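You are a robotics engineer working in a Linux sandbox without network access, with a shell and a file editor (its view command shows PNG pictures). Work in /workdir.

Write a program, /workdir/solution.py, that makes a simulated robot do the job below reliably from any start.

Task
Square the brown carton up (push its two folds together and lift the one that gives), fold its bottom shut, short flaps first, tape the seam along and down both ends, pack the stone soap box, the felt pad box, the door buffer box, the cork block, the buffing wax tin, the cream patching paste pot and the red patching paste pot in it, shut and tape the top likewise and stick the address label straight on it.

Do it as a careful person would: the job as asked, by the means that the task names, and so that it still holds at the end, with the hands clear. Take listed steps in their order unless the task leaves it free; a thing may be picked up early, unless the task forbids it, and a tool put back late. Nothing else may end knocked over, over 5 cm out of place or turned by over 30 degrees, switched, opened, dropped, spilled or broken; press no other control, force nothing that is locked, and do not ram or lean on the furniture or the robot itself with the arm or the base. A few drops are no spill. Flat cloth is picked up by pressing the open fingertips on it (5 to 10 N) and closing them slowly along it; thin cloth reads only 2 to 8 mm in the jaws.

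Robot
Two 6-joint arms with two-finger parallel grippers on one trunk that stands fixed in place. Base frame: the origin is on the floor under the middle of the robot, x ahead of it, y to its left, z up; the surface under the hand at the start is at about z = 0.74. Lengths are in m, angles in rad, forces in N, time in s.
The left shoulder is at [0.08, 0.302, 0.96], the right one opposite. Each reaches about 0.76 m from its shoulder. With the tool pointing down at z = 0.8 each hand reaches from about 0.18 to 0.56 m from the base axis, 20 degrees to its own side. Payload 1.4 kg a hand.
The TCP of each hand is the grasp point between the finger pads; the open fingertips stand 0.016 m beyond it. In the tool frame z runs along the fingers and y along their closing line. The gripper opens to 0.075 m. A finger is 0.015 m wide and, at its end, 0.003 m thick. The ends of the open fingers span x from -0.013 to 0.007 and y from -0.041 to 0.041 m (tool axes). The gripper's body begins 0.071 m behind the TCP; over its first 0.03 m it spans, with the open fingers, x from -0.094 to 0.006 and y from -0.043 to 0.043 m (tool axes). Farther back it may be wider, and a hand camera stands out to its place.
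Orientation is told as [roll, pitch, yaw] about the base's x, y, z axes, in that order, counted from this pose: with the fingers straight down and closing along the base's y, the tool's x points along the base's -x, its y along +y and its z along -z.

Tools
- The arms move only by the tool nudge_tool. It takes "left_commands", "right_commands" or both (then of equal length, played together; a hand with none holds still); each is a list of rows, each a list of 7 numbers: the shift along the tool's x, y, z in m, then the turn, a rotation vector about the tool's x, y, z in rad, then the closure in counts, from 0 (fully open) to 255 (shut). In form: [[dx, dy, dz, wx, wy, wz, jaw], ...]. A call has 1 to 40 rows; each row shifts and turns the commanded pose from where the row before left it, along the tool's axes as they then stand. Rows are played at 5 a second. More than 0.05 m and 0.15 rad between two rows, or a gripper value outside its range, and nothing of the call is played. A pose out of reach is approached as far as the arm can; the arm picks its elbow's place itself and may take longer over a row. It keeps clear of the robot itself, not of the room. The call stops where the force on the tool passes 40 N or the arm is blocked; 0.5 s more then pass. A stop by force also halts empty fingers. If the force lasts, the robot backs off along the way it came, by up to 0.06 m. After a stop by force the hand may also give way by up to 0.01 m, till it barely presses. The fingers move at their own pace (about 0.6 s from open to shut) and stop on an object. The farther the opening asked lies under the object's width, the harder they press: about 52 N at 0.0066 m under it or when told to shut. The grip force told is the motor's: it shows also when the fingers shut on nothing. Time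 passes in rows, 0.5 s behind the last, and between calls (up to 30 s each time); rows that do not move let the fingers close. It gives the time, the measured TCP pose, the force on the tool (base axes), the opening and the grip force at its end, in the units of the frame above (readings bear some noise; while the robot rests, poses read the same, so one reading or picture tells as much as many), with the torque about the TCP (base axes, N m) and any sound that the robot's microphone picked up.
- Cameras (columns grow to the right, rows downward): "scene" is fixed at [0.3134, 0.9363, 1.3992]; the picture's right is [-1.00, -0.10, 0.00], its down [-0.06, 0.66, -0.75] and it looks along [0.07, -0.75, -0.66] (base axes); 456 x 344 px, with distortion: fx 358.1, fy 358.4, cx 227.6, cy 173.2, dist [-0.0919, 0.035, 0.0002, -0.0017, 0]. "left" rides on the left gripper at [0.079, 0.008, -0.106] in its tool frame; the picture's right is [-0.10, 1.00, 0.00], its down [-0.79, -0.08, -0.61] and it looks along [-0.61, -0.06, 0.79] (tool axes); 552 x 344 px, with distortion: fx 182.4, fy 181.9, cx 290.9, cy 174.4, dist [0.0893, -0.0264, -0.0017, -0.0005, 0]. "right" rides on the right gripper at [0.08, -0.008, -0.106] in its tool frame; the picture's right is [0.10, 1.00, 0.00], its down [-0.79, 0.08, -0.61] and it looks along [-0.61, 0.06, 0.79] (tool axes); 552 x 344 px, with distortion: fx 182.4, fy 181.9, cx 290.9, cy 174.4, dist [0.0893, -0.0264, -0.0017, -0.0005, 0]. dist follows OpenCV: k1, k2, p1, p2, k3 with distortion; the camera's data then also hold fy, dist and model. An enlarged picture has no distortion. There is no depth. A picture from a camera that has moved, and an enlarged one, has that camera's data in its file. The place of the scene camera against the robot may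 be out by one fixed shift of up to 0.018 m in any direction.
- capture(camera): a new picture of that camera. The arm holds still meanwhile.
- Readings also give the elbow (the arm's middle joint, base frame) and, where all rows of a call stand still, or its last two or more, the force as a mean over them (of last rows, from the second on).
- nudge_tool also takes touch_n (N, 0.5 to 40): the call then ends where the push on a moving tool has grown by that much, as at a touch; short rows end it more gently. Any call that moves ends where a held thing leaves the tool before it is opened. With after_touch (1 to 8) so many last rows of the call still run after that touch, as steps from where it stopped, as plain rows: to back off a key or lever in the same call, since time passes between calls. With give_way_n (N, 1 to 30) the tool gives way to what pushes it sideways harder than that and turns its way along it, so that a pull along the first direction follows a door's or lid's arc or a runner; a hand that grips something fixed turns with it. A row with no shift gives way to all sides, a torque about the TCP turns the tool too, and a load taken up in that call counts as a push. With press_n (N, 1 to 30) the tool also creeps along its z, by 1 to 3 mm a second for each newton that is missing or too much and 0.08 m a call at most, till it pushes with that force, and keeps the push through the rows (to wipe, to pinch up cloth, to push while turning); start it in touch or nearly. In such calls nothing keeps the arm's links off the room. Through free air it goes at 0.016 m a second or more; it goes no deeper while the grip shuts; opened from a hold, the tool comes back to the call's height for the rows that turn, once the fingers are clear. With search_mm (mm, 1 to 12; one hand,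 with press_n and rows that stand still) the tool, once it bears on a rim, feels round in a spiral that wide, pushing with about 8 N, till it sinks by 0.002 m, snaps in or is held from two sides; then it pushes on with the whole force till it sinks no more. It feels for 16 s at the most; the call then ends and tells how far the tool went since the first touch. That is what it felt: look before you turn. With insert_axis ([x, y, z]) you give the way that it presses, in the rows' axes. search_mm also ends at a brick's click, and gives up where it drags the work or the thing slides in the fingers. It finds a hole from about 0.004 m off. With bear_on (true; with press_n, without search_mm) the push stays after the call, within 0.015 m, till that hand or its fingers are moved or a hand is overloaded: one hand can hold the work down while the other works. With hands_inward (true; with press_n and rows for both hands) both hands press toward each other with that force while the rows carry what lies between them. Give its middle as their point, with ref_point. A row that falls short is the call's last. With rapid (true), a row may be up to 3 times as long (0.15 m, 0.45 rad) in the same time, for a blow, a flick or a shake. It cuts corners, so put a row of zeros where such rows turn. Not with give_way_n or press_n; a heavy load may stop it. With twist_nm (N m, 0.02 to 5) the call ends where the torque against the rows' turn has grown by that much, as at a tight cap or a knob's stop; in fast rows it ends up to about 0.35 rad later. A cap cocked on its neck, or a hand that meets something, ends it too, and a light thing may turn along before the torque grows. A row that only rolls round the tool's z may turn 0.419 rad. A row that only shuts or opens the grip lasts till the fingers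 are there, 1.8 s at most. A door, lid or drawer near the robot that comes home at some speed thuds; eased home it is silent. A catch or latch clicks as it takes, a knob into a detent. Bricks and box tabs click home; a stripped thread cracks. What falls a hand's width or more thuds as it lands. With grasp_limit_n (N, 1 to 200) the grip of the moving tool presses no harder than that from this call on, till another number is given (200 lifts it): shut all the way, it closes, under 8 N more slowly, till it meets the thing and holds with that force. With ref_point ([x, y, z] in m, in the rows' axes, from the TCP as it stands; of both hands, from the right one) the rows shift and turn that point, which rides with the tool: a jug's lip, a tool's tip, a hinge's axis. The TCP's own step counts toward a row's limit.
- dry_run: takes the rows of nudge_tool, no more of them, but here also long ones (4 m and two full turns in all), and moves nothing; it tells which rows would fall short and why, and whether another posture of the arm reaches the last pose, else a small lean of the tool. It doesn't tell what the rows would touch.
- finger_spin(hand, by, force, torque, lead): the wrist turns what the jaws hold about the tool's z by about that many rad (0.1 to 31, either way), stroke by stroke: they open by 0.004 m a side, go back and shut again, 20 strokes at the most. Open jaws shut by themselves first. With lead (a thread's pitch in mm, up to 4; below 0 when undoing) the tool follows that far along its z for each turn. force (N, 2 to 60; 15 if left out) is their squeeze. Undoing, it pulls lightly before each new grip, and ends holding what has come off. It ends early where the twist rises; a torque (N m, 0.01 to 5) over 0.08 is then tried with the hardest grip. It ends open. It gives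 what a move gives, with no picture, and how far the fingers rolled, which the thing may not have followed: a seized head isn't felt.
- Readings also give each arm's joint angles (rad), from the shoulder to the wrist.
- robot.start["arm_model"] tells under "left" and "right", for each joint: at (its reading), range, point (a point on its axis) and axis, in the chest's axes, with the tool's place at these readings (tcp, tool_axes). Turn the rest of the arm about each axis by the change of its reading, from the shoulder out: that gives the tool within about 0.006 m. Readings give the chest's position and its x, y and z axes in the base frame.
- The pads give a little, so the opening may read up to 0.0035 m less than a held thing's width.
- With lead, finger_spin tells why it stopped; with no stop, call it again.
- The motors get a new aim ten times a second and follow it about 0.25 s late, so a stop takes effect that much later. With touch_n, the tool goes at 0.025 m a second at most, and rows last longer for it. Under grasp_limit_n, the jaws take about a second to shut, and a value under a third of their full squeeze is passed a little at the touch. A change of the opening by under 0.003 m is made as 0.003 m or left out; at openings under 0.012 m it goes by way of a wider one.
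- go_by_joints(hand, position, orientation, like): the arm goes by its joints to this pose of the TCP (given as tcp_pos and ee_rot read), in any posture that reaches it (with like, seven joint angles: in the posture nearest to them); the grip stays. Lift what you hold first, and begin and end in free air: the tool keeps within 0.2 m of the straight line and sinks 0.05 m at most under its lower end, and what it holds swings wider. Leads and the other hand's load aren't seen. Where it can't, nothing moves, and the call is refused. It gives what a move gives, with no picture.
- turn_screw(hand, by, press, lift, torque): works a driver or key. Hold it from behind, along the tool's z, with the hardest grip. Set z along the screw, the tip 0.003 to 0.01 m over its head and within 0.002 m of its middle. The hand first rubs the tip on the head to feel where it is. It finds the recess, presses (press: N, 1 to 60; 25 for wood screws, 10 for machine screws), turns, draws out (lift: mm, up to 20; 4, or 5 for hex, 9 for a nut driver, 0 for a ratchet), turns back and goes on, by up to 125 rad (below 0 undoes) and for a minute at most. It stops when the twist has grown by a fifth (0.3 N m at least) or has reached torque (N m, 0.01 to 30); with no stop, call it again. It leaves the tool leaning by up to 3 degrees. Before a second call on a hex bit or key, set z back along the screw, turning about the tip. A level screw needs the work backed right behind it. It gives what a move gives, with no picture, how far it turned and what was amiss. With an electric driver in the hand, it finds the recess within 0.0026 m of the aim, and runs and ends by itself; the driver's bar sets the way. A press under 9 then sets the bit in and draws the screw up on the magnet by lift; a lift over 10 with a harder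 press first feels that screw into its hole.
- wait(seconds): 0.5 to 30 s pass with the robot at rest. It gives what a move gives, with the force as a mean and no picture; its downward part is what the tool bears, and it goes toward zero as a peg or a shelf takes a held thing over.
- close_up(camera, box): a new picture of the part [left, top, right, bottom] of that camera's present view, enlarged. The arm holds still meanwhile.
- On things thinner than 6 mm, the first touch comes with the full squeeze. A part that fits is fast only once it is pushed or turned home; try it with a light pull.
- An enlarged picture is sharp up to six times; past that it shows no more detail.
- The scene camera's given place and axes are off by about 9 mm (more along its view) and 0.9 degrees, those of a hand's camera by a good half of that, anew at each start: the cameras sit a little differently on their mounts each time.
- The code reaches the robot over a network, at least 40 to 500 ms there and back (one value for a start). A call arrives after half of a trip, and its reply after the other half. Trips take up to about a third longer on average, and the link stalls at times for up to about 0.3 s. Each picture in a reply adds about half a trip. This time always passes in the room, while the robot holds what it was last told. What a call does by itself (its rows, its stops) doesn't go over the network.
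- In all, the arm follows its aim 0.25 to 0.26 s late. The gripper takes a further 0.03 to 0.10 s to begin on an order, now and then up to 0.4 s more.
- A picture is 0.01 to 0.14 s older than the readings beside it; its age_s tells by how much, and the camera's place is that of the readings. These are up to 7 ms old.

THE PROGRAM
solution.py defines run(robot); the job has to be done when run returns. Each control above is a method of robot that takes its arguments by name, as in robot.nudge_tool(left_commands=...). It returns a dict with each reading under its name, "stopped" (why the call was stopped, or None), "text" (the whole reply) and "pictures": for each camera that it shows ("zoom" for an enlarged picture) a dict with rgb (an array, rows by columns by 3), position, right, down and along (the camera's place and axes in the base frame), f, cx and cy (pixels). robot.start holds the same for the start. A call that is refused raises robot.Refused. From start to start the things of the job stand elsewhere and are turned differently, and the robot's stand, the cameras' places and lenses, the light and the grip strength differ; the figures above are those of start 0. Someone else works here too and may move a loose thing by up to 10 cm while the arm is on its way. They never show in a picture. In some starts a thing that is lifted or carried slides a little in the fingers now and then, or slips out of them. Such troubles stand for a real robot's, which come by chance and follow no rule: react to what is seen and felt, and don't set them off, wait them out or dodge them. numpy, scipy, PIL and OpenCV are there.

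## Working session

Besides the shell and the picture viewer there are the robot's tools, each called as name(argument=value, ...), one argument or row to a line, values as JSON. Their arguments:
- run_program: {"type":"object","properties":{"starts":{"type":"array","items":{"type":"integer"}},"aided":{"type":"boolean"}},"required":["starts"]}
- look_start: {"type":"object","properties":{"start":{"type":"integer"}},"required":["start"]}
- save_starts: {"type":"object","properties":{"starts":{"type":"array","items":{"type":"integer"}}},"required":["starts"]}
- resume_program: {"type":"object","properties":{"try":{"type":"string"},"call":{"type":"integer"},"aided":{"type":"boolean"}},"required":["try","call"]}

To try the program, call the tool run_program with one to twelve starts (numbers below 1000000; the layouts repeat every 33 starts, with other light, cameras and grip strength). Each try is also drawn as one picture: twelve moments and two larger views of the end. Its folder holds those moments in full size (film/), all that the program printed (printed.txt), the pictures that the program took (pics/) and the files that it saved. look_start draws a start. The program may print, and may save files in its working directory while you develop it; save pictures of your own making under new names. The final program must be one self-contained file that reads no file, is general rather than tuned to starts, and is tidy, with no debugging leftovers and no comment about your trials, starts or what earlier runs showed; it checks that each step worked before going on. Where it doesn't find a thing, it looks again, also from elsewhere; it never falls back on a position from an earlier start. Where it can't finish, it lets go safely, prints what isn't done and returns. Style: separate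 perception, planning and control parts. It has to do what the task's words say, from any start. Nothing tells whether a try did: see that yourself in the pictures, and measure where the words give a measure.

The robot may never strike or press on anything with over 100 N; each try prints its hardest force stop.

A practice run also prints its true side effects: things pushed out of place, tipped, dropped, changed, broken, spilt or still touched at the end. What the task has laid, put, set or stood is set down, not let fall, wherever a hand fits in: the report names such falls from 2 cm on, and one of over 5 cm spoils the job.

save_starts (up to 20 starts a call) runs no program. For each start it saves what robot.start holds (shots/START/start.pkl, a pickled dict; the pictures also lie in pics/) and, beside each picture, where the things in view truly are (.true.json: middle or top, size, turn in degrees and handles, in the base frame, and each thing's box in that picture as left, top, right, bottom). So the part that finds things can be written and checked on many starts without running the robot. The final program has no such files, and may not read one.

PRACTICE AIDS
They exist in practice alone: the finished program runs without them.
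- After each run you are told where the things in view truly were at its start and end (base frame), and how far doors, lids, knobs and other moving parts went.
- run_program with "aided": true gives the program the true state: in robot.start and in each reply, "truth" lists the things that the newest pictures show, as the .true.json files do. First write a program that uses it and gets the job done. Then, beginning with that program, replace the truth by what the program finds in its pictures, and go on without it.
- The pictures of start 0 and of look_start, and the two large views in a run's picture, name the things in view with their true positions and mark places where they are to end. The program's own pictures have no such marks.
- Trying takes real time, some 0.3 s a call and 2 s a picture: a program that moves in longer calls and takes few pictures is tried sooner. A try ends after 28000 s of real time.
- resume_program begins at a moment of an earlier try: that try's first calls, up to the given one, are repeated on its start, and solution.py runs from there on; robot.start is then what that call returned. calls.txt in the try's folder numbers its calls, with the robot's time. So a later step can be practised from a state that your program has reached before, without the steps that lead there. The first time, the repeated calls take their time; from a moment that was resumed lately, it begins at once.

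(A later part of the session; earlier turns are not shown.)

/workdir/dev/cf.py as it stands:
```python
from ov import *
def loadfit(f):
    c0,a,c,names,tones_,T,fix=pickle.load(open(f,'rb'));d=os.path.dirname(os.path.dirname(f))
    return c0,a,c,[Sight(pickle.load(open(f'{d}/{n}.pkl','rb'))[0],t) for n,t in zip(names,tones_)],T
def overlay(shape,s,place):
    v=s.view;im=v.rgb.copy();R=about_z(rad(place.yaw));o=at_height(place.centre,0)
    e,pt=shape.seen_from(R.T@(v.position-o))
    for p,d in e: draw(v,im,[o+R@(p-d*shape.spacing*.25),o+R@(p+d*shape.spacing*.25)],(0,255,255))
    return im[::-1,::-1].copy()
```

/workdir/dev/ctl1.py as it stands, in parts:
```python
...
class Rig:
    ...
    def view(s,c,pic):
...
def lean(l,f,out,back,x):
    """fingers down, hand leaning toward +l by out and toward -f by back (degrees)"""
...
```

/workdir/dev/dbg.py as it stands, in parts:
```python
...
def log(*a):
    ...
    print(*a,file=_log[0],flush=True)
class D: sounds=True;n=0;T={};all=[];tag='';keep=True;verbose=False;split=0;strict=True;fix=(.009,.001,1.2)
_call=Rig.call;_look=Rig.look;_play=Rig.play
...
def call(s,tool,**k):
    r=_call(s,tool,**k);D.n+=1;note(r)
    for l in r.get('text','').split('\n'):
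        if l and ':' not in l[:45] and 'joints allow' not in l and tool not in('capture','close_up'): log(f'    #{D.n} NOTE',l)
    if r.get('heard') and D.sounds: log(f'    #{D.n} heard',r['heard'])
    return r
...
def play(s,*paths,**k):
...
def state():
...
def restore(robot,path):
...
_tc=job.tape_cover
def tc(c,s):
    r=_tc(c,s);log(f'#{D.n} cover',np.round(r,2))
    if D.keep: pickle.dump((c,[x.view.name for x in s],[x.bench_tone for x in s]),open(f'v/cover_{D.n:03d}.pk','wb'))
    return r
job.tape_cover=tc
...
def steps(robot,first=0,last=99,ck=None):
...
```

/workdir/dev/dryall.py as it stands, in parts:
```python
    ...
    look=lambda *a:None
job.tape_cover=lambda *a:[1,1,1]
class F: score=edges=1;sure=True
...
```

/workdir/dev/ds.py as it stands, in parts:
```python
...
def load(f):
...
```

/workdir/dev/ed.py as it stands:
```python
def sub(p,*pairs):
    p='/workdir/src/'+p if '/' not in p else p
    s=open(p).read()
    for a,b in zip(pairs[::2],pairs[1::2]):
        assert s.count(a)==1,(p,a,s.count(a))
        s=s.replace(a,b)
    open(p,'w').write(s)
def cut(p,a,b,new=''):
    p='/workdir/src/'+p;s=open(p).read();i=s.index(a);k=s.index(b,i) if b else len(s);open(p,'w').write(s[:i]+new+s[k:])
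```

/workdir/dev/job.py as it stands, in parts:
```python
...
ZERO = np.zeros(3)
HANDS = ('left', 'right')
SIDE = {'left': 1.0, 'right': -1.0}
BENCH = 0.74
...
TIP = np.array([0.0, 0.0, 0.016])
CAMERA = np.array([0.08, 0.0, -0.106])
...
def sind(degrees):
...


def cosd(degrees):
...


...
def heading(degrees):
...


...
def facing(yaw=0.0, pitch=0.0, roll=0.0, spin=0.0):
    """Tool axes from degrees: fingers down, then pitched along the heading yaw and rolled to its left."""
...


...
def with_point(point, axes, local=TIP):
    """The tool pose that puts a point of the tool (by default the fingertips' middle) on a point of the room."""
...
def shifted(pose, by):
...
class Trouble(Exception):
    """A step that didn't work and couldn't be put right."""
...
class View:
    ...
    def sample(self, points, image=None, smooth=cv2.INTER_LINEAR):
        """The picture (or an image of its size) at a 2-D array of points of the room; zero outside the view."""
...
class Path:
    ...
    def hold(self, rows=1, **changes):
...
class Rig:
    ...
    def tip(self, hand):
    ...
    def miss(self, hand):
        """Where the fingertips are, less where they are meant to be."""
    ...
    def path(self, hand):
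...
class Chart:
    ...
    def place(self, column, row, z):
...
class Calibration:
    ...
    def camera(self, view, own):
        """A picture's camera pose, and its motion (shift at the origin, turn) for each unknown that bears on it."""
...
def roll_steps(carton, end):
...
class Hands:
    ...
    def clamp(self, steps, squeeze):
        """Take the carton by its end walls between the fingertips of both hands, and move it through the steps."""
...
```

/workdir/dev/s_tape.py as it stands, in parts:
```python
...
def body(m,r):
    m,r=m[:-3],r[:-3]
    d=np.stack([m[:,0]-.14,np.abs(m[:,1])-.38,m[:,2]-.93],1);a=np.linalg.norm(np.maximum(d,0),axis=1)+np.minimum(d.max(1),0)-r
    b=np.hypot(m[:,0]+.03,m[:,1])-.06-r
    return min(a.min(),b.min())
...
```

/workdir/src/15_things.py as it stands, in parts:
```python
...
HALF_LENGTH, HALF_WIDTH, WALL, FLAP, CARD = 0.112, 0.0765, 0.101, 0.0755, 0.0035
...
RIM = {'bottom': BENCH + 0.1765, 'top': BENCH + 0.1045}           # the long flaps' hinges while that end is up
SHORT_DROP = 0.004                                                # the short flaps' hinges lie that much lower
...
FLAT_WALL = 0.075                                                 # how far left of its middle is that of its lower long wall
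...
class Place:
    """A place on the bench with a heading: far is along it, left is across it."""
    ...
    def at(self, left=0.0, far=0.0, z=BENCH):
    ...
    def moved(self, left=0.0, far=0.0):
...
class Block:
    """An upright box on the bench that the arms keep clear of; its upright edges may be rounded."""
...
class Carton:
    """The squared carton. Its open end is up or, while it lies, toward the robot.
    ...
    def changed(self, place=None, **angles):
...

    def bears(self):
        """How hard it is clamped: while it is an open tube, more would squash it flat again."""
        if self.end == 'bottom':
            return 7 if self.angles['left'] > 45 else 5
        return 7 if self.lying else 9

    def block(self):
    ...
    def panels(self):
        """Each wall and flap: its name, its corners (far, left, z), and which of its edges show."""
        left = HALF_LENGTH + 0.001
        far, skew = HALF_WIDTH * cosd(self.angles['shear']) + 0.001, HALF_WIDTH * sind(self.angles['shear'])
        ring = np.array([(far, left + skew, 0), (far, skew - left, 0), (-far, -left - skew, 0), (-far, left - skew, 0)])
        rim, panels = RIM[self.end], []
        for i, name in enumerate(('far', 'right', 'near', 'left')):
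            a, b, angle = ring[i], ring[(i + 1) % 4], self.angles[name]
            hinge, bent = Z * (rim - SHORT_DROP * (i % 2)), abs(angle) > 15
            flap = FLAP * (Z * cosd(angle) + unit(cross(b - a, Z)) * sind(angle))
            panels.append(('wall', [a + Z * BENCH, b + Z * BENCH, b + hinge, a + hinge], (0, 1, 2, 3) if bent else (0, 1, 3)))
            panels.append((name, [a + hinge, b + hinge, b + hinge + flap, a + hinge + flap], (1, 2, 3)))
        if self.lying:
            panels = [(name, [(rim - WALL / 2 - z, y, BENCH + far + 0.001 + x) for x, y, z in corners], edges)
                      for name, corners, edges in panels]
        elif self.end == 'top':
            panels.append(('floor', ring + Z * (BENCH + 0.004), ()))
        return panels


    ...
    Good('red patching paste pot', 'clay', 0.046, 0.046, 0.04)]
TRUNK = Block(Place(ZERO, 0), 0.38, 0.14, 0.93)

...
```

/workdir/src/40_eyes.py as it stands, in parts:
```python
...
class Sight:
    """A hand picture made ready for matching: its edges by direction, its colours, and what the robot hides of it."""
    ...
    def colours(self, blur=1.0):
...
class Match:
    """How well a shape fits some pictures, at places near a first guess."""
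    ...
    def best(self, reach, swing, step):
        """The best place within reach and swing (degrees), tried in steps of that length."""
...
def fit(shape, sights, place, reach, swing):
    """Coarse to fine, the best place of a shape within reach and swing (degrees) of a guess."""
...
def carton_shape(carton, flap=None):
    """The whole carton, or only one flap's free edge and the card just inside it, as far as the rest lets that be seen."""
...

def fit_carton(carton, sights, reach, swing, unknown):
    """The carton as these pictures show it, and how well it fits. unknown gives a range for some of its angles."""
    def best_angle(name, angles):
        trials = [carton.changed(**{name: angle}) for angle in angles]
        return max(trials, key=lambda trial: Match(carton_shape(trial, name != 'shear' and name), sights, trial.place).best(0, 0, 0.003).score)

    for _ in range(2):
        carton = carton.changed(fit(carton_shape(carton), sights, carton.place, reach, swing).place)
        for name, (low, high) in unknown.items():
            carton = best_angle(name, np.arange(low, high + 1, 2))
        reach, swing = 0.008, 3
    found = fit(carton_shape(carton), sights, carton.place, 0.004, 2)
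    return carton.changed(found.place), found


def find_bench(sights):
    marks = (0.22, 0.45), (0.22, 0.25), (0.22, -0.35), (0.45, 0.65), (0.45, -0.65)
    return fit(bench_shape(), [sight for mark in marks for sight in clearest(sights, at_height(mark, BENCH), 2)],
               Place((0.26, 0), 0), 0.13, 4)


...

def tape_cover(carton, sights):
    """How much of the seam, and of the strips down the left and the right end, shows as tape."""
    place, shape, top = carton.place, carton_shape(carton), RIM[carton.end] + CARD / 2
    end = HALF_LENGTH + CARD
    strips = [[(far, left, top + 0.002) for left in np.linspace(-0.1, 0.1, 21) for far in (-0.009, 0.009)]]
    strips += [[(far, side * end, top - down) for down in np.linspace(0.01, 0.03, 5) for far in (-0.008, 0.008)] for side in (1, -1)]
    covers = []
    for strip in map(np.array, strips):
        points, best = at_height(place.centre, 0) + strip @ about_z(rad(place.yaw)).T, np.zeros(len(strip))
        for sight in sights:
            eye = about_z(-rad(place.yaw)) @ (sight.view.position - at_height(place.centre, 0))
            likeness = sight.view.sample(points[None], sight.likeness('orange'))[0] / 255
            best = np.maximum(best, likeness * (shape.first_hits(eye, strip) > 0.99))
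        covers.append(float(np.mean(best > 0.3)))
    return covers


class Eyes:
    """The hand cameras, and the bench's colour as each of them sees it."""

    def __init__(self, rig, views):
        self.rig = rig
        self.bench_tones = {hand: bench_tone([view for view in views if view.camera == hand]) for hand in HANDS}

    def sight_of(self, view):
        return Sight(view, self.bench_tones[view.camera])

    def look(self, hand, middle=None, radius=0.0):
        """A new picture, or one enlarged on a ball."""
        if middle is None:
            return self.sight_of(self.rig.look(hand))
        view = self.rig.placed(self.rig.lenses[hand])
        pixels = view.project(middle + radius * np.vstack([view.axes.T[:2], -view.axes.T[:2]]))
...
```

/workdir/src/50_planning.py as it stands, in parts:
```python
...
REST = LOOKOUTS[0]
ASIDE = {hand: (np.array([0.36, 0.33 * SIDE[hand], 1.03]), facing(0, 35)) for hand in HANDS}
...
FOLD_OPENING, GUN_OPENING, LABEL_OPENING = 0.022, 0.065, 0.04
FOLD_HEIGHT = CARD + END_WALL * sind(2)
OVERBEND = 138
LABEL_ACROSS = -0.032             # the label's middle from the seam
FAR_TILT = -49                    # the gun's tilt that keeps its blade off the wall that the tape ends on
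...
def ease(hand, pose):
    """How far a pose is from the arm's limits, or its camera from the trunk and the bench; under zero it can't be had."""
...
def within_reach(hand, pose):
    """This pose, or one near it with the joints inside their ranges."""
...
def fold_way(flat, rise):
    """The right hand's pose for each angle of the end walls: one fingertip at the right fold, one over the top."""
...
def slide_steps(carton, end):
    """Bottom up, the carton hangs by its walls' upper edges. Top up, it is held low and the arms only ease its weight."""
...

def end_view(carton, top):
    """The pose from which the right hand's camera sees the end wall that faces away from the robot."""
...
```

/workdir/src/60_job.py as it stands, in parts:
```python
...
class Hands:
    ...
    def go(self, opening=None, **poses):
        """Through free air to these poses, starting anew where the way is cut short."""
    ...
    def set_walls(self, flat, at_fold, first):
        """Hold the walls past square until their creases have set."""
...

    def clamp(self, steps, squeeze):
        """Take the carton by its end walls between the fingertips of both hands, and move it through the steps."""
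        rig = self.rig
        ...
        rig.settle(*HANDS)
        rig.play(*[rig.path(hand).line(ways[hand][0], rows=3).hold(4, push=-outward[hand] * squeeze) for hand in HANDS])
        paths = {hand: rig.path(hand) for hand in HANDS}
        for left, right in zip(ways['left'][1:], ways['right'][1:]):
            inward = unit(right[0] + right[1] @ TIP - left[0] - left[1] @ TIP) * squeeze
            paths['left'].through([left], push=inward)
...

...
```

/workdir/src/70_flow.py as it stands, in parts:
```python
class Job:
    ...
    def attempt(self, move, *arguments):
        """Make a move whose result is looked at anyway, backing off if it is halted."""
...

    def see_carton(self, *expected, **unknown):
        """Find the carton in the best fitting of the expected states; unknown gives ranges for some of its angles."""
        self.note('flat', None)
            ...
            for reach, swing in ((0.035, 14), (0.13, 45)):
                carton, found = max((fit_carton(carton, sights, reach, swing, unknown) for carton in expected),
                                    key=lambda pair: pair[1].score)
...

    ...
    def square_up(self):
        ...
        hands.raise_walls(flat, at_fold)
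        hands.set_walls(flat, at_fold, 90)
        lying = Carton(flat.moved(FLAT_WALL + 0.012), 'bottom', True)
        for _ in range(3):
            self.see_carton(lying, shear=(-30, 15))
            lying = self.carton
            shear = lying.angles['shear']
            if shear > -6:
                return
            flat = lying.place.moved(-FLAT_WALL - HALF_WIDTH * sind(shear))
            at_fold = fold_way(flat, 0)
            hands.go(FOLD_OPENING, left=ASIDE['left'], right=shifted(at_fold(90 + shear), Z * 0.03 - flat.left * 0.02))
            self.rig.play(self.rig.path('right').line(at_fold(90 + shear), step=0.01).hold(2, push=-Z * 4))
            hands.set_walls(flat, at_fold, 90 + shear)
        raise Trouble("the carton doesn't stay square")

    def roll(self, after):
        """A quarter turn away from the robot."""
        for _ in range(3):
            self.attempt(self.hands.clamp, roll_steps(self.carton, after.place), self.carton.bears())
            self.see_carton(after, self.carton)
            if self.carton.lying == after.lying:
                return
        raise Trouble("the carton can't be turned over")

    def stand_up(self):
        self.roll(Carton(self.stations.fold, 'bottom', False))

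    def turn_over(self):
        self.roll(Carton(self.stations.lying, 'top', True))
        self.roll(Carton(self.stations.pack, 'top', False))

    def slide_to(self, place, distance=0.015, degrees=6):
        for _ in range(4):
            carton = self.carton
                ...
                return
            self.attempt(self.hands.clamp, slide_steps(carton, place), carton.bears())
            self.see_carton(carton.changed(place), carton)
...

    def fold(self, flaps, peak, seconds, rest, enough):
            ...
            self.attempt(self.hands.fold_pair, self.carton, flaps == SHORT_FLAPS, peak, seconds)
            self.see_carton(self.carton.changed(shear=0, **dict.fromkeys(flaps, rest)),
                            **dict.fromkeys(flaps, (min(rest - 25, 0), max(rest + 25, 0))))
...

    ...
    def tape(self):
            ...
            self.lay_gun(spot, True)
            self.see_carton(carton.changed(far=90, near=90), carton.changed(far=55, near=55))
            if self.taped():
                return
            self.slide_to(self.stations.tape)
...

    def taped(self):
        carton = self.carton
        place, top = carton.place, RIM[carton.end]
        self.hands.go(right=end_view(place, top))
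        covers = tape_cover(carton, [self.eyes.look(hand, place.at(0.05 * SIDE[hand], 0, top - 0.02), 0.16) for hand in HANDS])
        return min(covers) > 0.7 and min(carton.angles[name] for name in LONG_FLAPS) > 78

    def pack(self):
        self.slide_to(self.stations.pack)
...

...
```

View /workdir/tmp/m.png

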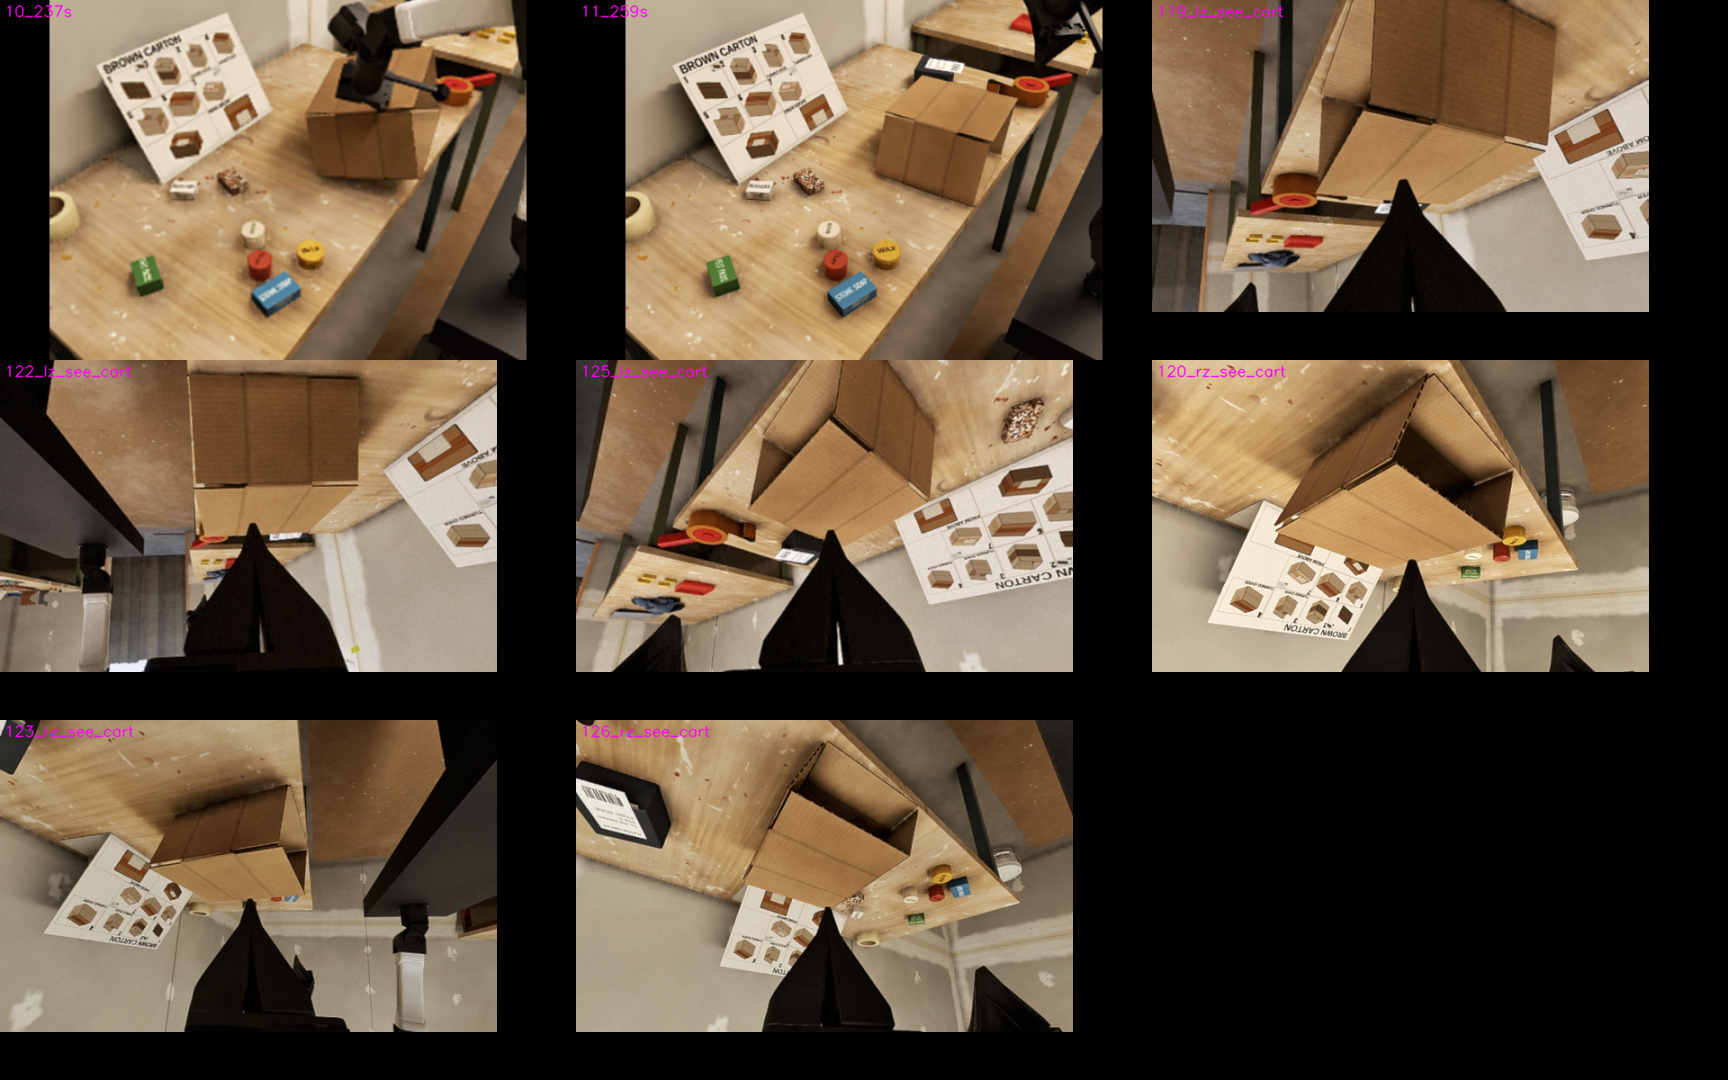

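```bash
cd /workdir; cat >> dev/dbg.py <<'E'
def clamp_each(s,tag,hs):
    t=D.T['brown carton'];yaw=t['yaw']+90;tl=t['tilt'];c=np.array(t['centre'])
    ax=-heading(yaw)*cosd(tl)+Z*sind(tl);up=heading(yaw)*sind(tl)+Z*cosd(tl);lf=heading(yaw+90)
    log(tag,*[(np.array([ax,up,lf])@(s.tip(h)-c)*1e3).round().astype(int) for h in HANDS],*[(s.miss(h)*1e3).round().astype(int) for h in HANDS],*[np.round(s.reply[h+'_wrist_force']).astype(int) for h in HANDS],state())
E
cat > solution.py <<'E'
import sys; sys.path.insert(0,'/workdir/dev')
from dbg import *
def run(robot):
    D.verbose=('clamp',);D.split=4;D.each=clamp_each
    j=restore(robot,'089_start59/ck_02.pkl')
    j.hands.clamp(roll_steps(j.carton,j.stations.fold),5)
E
```

```text
(no output)
```

resume_program(
  try="runs/089_start59",
  call=110,
  aided=true,
)

```text
start 59: the program ran to its end; ended at 253 s after 17 calls; force stops 0; side effects: none; picture: runs/090_start59/film.png
truly, at the start (base frame, m): brown carton middle [0.482, 0.172, 0.742], turned -79.0 degrees; stone soap box middle [0.424, 0.471, 0.754], turned -107.0 degrees; brown carton inside top [0.438, 0.164, 0.818], turned -79.0 degrees; felt pad box middle [0.643, 0.578, 0.756], turned 151.0 degrees; door buffer box middle [0.765, 0.362, 0.752], turned -149.0 degrees; cork block middle [0.695, 0.274, 0.753], turned -109.0 degrees; buffing wax tin middle [0.423, 0.36, 0.755], turned -133.0 degrees; patching paste pot middle [0.543, 0.387, 0.76], turned 120.0 degrees; patching paste pot middle [0.687, 0.196, 0.76], turned 70.0 degrees; address label middle [0.669, -0.354, 0.815], turned -74.0 degrees; brown carton back bottom flap middle [0.422, 0.008, 0.751], turned to 0.0 degrees (shut 90.0, open 0.0); brown carton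 front bottom flap middle [0.395, 0.156, 0.742], turned to 0.0 degrees (shut 90.0, open 0.0); brown carton left bottom flap middle [0.392, 0.191, 0.748], turned to 0.0 degrees (shut 90.0, open 0.0); brown carton back wall middle [0.51, 0.025, 0.751], turned to 178.0 degrees (shut 90.0, open 0.0); brown carton left wall middle [0.476, 0.207, 0.748], turned to 2.0 degrees (shut 90.0, open 0.0); brown carton left top flap middle [0.559, 0.222, 0.748], turned to 0.0 degrees (shut 90.0, open 0.0)
truly, at the end (base frame, m): brown carton middle [0.377, -0.042, 0.866], turned -78.0 degrees; stone soap box middle [0.424, 0.471, 0.754], turned -107.0 degrees; brown carton inside top [0.452, -0.026, 0.911], turned -78.0 degrees; felt pad box middle [0.643, 0.578, 0.756], turned 151.0 degrees; door buffer box middle [0.765, 0.362, 0.752], turned -149.0 degrees; cork block middle [0.695, 0.274, 0.753], turned -109.0 degrees; buffing wax tin middle [0.423, 0.36, 0.755], turned -133.0 degrees; patching paste pot middle [0.543, 0.387, 0.76], turned 120.0 degrees; patching paste pot middle [0.484, 0.44, 0.76], turned 100.0 degrees; address label middle [0.669, -0.354, 0.815], turned -74.0 degrees; brown carton right bottom flap middle [0.475, -0.134, 0.951], turned to 0.0 degrees (shut 90.0, open 0.0); brown carton left bottom flap middle [0.429, 0.085, 0.951], turned to 0.0 degrees (shut 90.0, open 0.0); brown carton left wall middle [0.429, 0.085, 0.866], turned to 91.4 degrees (shut 90.0, open 0.0); brown carton right wall middle [0.475, -0.134, 0.866], turned to 91.4 degrees (shut 90.0, open 0.0); brown carton front bottom flap middle [0.377, -0.042, 0.955], turned to 0.1 degrees (shut 90.0, open 0.0); brown carton back bottom flap middle [0.527, -0.007, 0.955], turned to 0.0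 degrees (shut 90.0, open 0.0)
truly, parts that move: brown carton back bottom flap turns from 90 (shut) to 0 (open) degrees: 0 at the start, 0 to 0 on the way, 0 at the end; brown carton front bottom flap turns from 90 (shut) to 0 (open) degrees: 0 at the start, 0 to 0.1 on the way, 0.1 at the end; brown carton left bottom flap turns from 90 (shut) to 0 (open) degrees: 0 at the start, 0 to 0 on the way, 0 at the end; brown carton back wall turns from 90 (shut) to 0 (open) degrees: 178 at the start, 45 to 178 on the way, 87.6 at the end; brown carton left wall turns from 90 (shut) to 0 (open) degrees: 2 at the start, 2 to 135 on the way, 91.4 at the end; brown carton left top flap turns from 90 (shut) to 0 (open) degrees: 0 at the start, 0 to 0 on the way, -0 at the end; brown carton front top flap turns from 90 (shut) to 0 (open) degrees: 0 at the start, 0 to 0 on the way, 0 at the end; brown carton back top flap turns from 90 (shut) to 0 (open) degrees: 0 at the start, 0 to 0 on the way, 0 at the end
```

```bash
cd /workdir; cat runs/090*/log.txt | cut -c1-200; grep fix runs/089*/log.txt
```

```text
#111 t=225 clamp L[433,238,875] e[2,1,-2] F[-6,-2,0] w0 R[434,-77,879] e[-1,-3,3] F[-7,-2,0] w0 |[471,73,742] y-90 t0
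#112 t=226 clamp L[430,224,822] e[-2,1,-4] F[-1,1,3] w0 R[432,-61,829] e[-2,-1,2] F[0,-1,2] w0 |[471,73,742] y-90 t0
#113 t=227 clamp L[435,223,827] e[3,1,0] F[-3,1,-2] w0 R[434,-60,829] e[-1,-1,2] F[-6,-3,2] w0 |[471,73,742] y-90 t0
#114 t=228 clamp L[431,222,825] e[-1,0,-1] F[5,2,-1] w0 R[435,-59,826] e[0,0,0] F[-6,-3,0] w0 |[471,73,742] y-90 t0
#115 t=231 clamp L[431,202,825] e[-1,-5,-1] F[7,4,-2] w0 R[433,-38,828] e[-2,6,2] F[-7,-8,1] w0 |[470,78,742] y-90 t0
 .4 [ 36  72 117] [  32   74 -109] [-3 -4 -5] [ 0  7 -4] [ 0  5 -5] [-1 -5 -3] |[457, 79, 763] y-90 t9
 .8 [ 37  73 117] [  33   76 -109] [-1 -4 -5] [-2  6 -4] [ 1  5 -4] [ 0 -4 -4] |[438, 78, 790] y-91 t23
 .12 [ 39  76 118] [  35   78 -108] [-1 -4 -5] [-3  6 -6] [ 0  6 -3] [ 0 -5 -4] |[416, 78, 820] y-91 t38
 .16 [ 46  84 118] [  44   79 -109] [-2 -4 -5] [-1  6 -5] [ 0  5 -5] [-2 -4 -5] |[344, 75, 918] y-88 t108
 .20 [ 42  84 118] [  44   79 -108] [-4 -7 -5] [ 1  4 -2] [8 4 0] [-9 -5 -3] |[359, 33, 899] y-82 t93
 .24 [ 41  83 119] [  42   80 -108] [-2 -6 -3] [ 0  3 -1] [8 2 2] [-9 -4 -3] |[368, -17, 900] y-76 t92
 .28 [ 41  81 120] [  43   81 -107] [-2 -6 -4] [ 0  4 -2] [6 4 1] [-9 -2 -3] |[371, -28, 899] y-75 t92
 .32 [ 42  82 118] [  38   82 -109] [-3 -6  1] [-1  4 -3] [0 4 3] [ 1 -4  3] |[370, -27, 881] y-75 t91
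 .36 [ 43  81 117] [  38   80 -109] [-2 -7  5] [-1  4  0] [0 4 5] [ 0 -4  2] |[372, -26, 868] y-75 t90
 .40 [ 43  83 119] [  37   81 -113] [ 0 -5  5] [1 0 0] [0 2 4] [0 1 1] |[372, -26, 868] y-75 t90
 .44 [ 58  86 142] [  59   81 -133] [ 1 -2 -1] [ 1  0 -1] [ 0 -2 -3] [-3  1 -3] |[372, -26, 866] y-75 t90
 .48 [ 98  87 146] [ 100   82 -138] [ 2 -2 -1] [2 0 0] [ 0 -1 -3] [-11   1  -4] |[372, -26, 866] y-75 t90
runs/089_start59/log.txt:fix [-0.0068 -0.0046  3.0477] res [3. 4. 4. 2. 2. 4.]
runs/089_start60/log.txt:fix [ 0.0033 -0.0046  3.3578] res [0. 1. 1. 1. 1. 1.]
runs/089_start62/log.txt:fix [-0.0001  0.0023  0.1491] res [1. 1. 3. 1. 1. 2.]
runs/089_start65/log.txt:fix [ 0.0007 -0.0002  0.3369] res [1. 1. 1. 2. 2. 1.]
```

```bash
cd /workdir/dev; python3 - <<'E'
from ed import *
cut('40_eyes.py','def fit_carton','def find_bench','''def fit_carton(carton, sights, reach, swing, flaps):
    """The carton as these pictures show it, and how well it fits. flaps gives the range of those whose angle isn't known."""
    def placed(trials, reach, swing):
        fits = [(trial, fit(carton_shape(trial), sights, trial.place, reach, swing)) for trial in trials]
        trial, found = max(fits, key=lambda pair: pair[1].score)
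        return trial.changed(found.place), found

    def flap_score(name, angle):
        return Match(carton_shape(carton.changed(**{name: angle}), name), sights, carton.place).best(0, 0, 0.003).score

    tube = carton.is_tube()
    carton, found = placed([carton.changed(shear=shear) for shear in (range(-32, 17, 8) if tube else [0])], reach, swing)
    for _ in range(2):
        for name, (low, high) in flaps.items():
            carton = carton.changed(**{name: max(np.arange(low, high + 1, 2), key=lambda angle: flap_score(name, angle))})
        carton, found = placed([carton.changed(shear=carton.angles['shear'] + more) for more in ((0, -2, 2) if tube else [0])], 0.008, 3)
    return carton, found


''')
cut('40_eyes.py','def tape_cover','class Eyes','''def tape_cover(carton, sight, side):
    """The part that is taped of the seam (side 0), or of the strip down the left (1) or the right end (-1).

    The tape is a deeper orange than the card beside it, whatever the light."""
    top = RIM[carton.end] + CARD
    if side:
        line = [(side * (HALF_LENGTH + CARD), top - down) for down in np.linspace(0.012, 0.036, 7)]
    else:
        line = [(left, top) for left in np.linspace(-0.1, 0.1, 21)]
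    points = np.array([[carton.place.at(left, far, z) for far in (-0.055, -0.008, 0.008, 0.055)] for left, z in line])
    depth = sight.view.sample(points, sight.colours()[..., 1:].sum(2))
    seen = sight.view.sample(points, sight.clear).all(1)
    return float(np.mean((depth[:, 1:3].min(1) - depth[:, [0, 3]].mean(1) > 0.15)[seen])) if seen.mean() > 0.5 else 0.0


''')
cut('50_planning.py','def end_view',None,'''def end_view(carton):
    """The pose from which the right hand's camera sees the seam and the end wall that faces away from the robot."""
    return within_reach('right', with_point(carton.at(-HALF_LENGTH - 0.13, -0.2, BENCH + 0.3), facing(carton.yaw - 5, 25), CAMERA))
''')
sub('15_things.py','''    def bears(self):
        """How hard it is clamped: while it is an open tube, more would squash it flat again."""
        if self.end == 'bottom':
            return 7 if self.angles['left'] > 45 else 5
        return 7 if self.lying else 9
''','''    def is_tube(self):
        """Whether no flap keeps it square yet."""
        return self.end == 'bottom' and self.angles['left'] < 45

    def is_shut(self):
        return self.angles['far'] == self.angles['near'] == 90
''',"""            panels.append(('wall', [a + Z * BENCH, b + Z * BENCH, b + hinge, a + hinge], (0, 1, 2, 3) if bent else (0, 1, 3)))
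            panels.append((name, [a + hinge, b + hinge, b + hinge + flap, a + hinge + flap], (1, 2, 3)))
""","""            panels.append(('wall', [a + Z * BENCH, b + Z * BENCH, b + hinge, a + hinge], (0, 1, 2, 3) if bent else (0, 1, 3)))
            panels.append((name, [a + hinge, b + hinge, b + hinge + flap, a + hinge + flap], () if self.is_shut() else (1, 2, 3)))
""","rim - SHORT_DROP * (i % 2))","rim - SHORT_DROP * (i % 2) * (not self.is_shut()))",
"TRUNK = Block(Place(ZERO, 0), 0.38, 0.14, 0.93)","TRUNK = Block(Place(ZERO, 0), 0.42, 0.15, 0.9)")
sub('60_job.py',"def clamp(self, steps, squeeze):","def clamp(self, steps):","-outward[hand] * squeeze","-outward[hand] * SQUEEZE","left[1] @ TIP) * squeeze","left[1] @ TIP) * SQUEEZE")
sub('50_planning.py',"OVERBEND = 138\n","OVERBEND, SQUEEZE = 138, 8\n")
cut('70_flow.py',"        hands.set_walls(flat, at_fold, 90)\n","    def turn_over",'''        hands.set_walls(flat, at_fold, 90)
        self.see_carton(Carton(flat.moved(FLAT_WALL + 0.012), 'bottom', True))
        self.keep_square()

    def keep_square(self):
        """Bend the lying tube's walls past square again for as long as they lean."""
        for _ in range(3):
            shear = self.carton.angles['shear']
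            if shear > -7:
                return
            flat = self.carton.place.moved(-FLAT_WALL - HALF_WIDTH * sind(shear))
            at_fold = fold_way(flat, 0)
            self.hands.go(FOLD_OPENING, left=ASIDE['left'], right=shifted(at_fold(90 + shear), Z * 0.03 - flat.left * 0.02))
            self.rig.play(self.rig.path('right').line(at_fold(90 + shear), step=0.01).hold(2, push=-Z * 4))
            self.attempt(self.hands.set_walls, flat, at_fold, 90 + shear)
            self.see_carton(self.carton.changed(flat.moved(FLAT_WALL)))
        raise Trouble("the carton doesn't stay square")

    def roll(self, after):
        """A quarter turn away from the robot."""
        for _ in range(4):
            if self.carton.lying:
                self.keep_square()
            self.attempt(self.hands.clamp, roll_steps(self.carton, after.place))
            self.see_carton(after, self.carton)
            if self.carton.lying == after.lying:
                return
        raise Trouble("the carton can't be turned over")

    def stand_up(self):
        self.roll(Carton(self.stations.fold, 'bottom', False))

''')
cut('70_flow.py',"    def taped(self):","    def pack",'''    def taped(self):
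        carton = self.carton
        self.hands.go(left=REST['left'], right=end_view(carton.place))
        left, right = (self.eyes.look(hand, carton.place.at(0.05 * SIDE[hand], 0, RIM[carton.end] - 0.02), 0.16) for hand in HANDS)
        return min(max(tape_cover(carton, sight, 0) for sight in (left, right)),
                   tape_cover(carton, left, 1), tape_cover(carton, right, -1)) > 0.7

''')
sub('70_flow.py',"slide_steps(carton, place), carton.bears())","slide_steps(carton, place))","self.carton.changed(shear=0, **dict","self.carton.changed(**dict",
"*expected, **unknown):","*expected, **flaps):","unknown gives ranges for some of its angles","flaps gives ranges for angles that aren't known","reach, swing, unknown) for","reach, swing, flaps) for",
"""            self.see_carton(carton.changed(far=90, near=90), carton.changed(far=55, near=55))
            if self.taped():
""","""            self.see_carton(carton.changed(far=90, near=90), carton.changed(far=55, near=55))
            if self.carton.is_shut() and self.taped():
""")
sub('./dbg.py',"""def tc(c,s):
    r=_tc(c,s);log(f'#{D.n} cover',np.round(r,2))
    if D.keep: pickle.dump((c,[x.view.name for x in s],[x.bench_tone for x in s]),open(f'v/cover_{D.n:03d}.pk','wb'))
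""","""def tc(c,s,side):
    r=_tc(c,s,side);D.cv.append(round(r,2))
    if side==-1: log(f'#{D.n} cover',D.cv);D.cv=[]
    if D.keep: pickle.dump((c,[s.view.name],[s.bench_tone]),open(f'v/cover_{D.n:03d}_{s.view.camera[0]}.pk','wb'))
""","class D: ","class D: cv=[];","if r.get('heard') and D.sounds:","if r.get('heard') and D.sounds and set(str(r['heard']).replace(',','').split())-{'rip'}:")
E
python3 build.py; cat > t_fl.py <<'E'
from cf import *
import time,glob
for f in sorted(glob.glob('../runs/089_start59/v/fit_12*.pk'))[:4]+sorted(glob.glob('../runs/089_start59/v/fit_110*.pk'))+glob.glob('../runs/089_start6[05]/v/fit_1[89][13]_*.pk'):
    c0,a,c,S,T=loadfit(f);t=time.time()
    c,F=fit_carton(c0,S,a[0],a[1],{});print(f[8:],c.lying,{k:round(v) for k,v in c.angles.items() if v},round(F.score,2),round(F.edges,2),round(time.time()-t,1))
for f in glob.glob('../runs/089_*/v/cover*'):
    d=os.path.dirname(os.path.dirname(f));c,names,ts=pickle.load(open(f,'rb'));S=[Sight(pickle.load(open(f'{d}/{n}.pkl','rb'))[0],t) for n,t in zip(names,ts)]
    print([round(tape_cover(c,S[i],s),2) for i,s in((0,0),(1,0),(0,1),(1,-1))])
print(ease('right',end_view(Place((.445,-.03),52))),end_view(Place((.445,-.03),52))[0])
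E
python3 t_fl.py
```

```text
089_start59/v/fit_120_1.pk False {'shear': -30} 0.31 0.22 1.3
089_start59/v/fit_120_2.pk True {'shear': -18} 0.7 0.57 1.4
089_start59/v/fit_120_3.pk False {'shear': -22} 0.39 0.34 4.0
089_start59/v/fit_120_4.pk True {'shear': -18} 0.7 0.57 4.8
089_start59/v/fit_110_1.pk True {'shear': 4} 0.71 0.6 1.4
089_start60/v/fit_181_2.pk False {'left': 90, 'right': 94, 'far': 55, 'near': 55} 0.52 0.46 0.3
089_start60/v/fit_181_1.pk False {'left': 90, 'right': 94, 'far': 90, 'near': 90} 0.69 0.58 0.2
089_start65/v/fit_193_1.pk False {'left': 90, 'right': 92, 'far': 90, 'near': 90} 0.68 0.56 0.2
089_start65/v/fit_193_2.pk False {'left': 90, 'right': 92, 'far': 55, 'near': 55} 0.5 0.43 0.3
[0.0, 1.0, 1.0, 0.0]
[0.0, 1.0, 1.0, 0.0]
[0.0, 1.0, 1.0, 0.14]
[0.0, 1.0, 1.0, 0.0]
[1.0, 1.0, 1.0, 0.0]
[1.0, 0.95, 1.0, 0.0]
0.12000000000000077 [ 0.5105 -0.2551  0.8513]
```

```bash
cd /workdir/dev; cat > t_p.py <<'E'
from job import *
c=Place((.45,-.03),52)
for out,far in((.13,-.2),(.11,-.22),(.1,-.2)):
  for dy in (-5,-20,-35):
    print(out,far,dy,[(p,round(ease('right',with_point(c.at(-HALF_LENGTH-out,far,BENCH+.27),facing(c.yaw+dy,p),CAMERA)),2)) for p in (25,35,45,55)])
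E
python3 t_p.py
```

```text
0.13 -0.2 -5 [(25, -0.09), (35, 0.07), (45, 0.26), (55, 0.47)]
0.13 -0.2 -20 [(25, -0.18), (35, 0.03), (45, 0.26), (55, 0.52)]
0.13 -0.2 -35 [(25, -0.24), (35, 0.0), (45, 0.26), (55, 0.55)]
0.11 -0.22 -5 [(25, 0.16), (35, 0.31), (45, 0.5), (55, 0.71)]
0.11 -0.22 -20 [(25, 0.08), (35, 0.28), (45, 0.51), (55, 0.76)]
0.11 -0.22 -35 [(25, 0.02), (35, 0.25), (45, 0.5), (55, 0.78)]
0.1 -0.2 -5 [(25, 0.11), (35, 0.28), (45, 0.47), (55, 0.69)]
0.1 -0.2 -20 [(25, 0.04), (35, 0.24), (45, 0.48), (55, 0.74)]
0.1 -0.2 -35 [(25, -0.02), (35, 0.22), (45, 0.48), (55, 0.76)]
```

```bash
cd /workdir/dev; python3 - <<'E'
from ed import *
sub('50_planning.py',"carton.at(-HALF_LENGTH - 0.13, -0.2, BENCH + 0.3), facing(carton.yaw - 5, 25)","carton.at(-HALF_LENGTH - 0.12, -0.22, BENCH + 0.27), facing(carton.yaw - 5, 38)")
sub('./dryall.py',"job.tape_cover=lambda *a:[1,1,1]","job.tape_cover=lambda *a:1")
sub('./s_tape.py',"m[:,0]-.14,np.abs(m[:,1])-.38,m[:,2]-.93","m[:,0]-.16,np.abs(m[:,1])-.42,m[:,2]-.895")
E
python3 build.py; time python3 dryall.py 0 6 10 16 27 2>&1 | cut -c1-900; cat > ../solution.py <<'E'
import sys; sys.path.insert(0,'/workdir/dev')
from dbg import *
def run(robot):
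    steps(robot,0,11)
E
```

```text
0  779s cpu4 (305,-390,70.0) {'see_carton:2094 hit label': -0.016, 'clamp:1812 hit carton': -0.028, 'lay_label:1993 hands': 0.009, 'lay_label:1996 hands': -0.013, 'lay_label:1997 hands': -0.005}
6  792s cpu5 (275,-390,60.0) {}
10  768s cpu4 (410,-540,40.0) {'lay_label:1996 hands': -0.02, 'lay_label:1997 reach': -0.026, 'lay_label:1997 hands': -0.01}
16 ? 747s cpu4 (335,-390,70.0) {}
27  767s cpu4 (320,-390,70.0) {'see_carton:2094 hit gun': -0.007}
real	0m21.759s
user	0m21.839s
sys	0m0.054s
```

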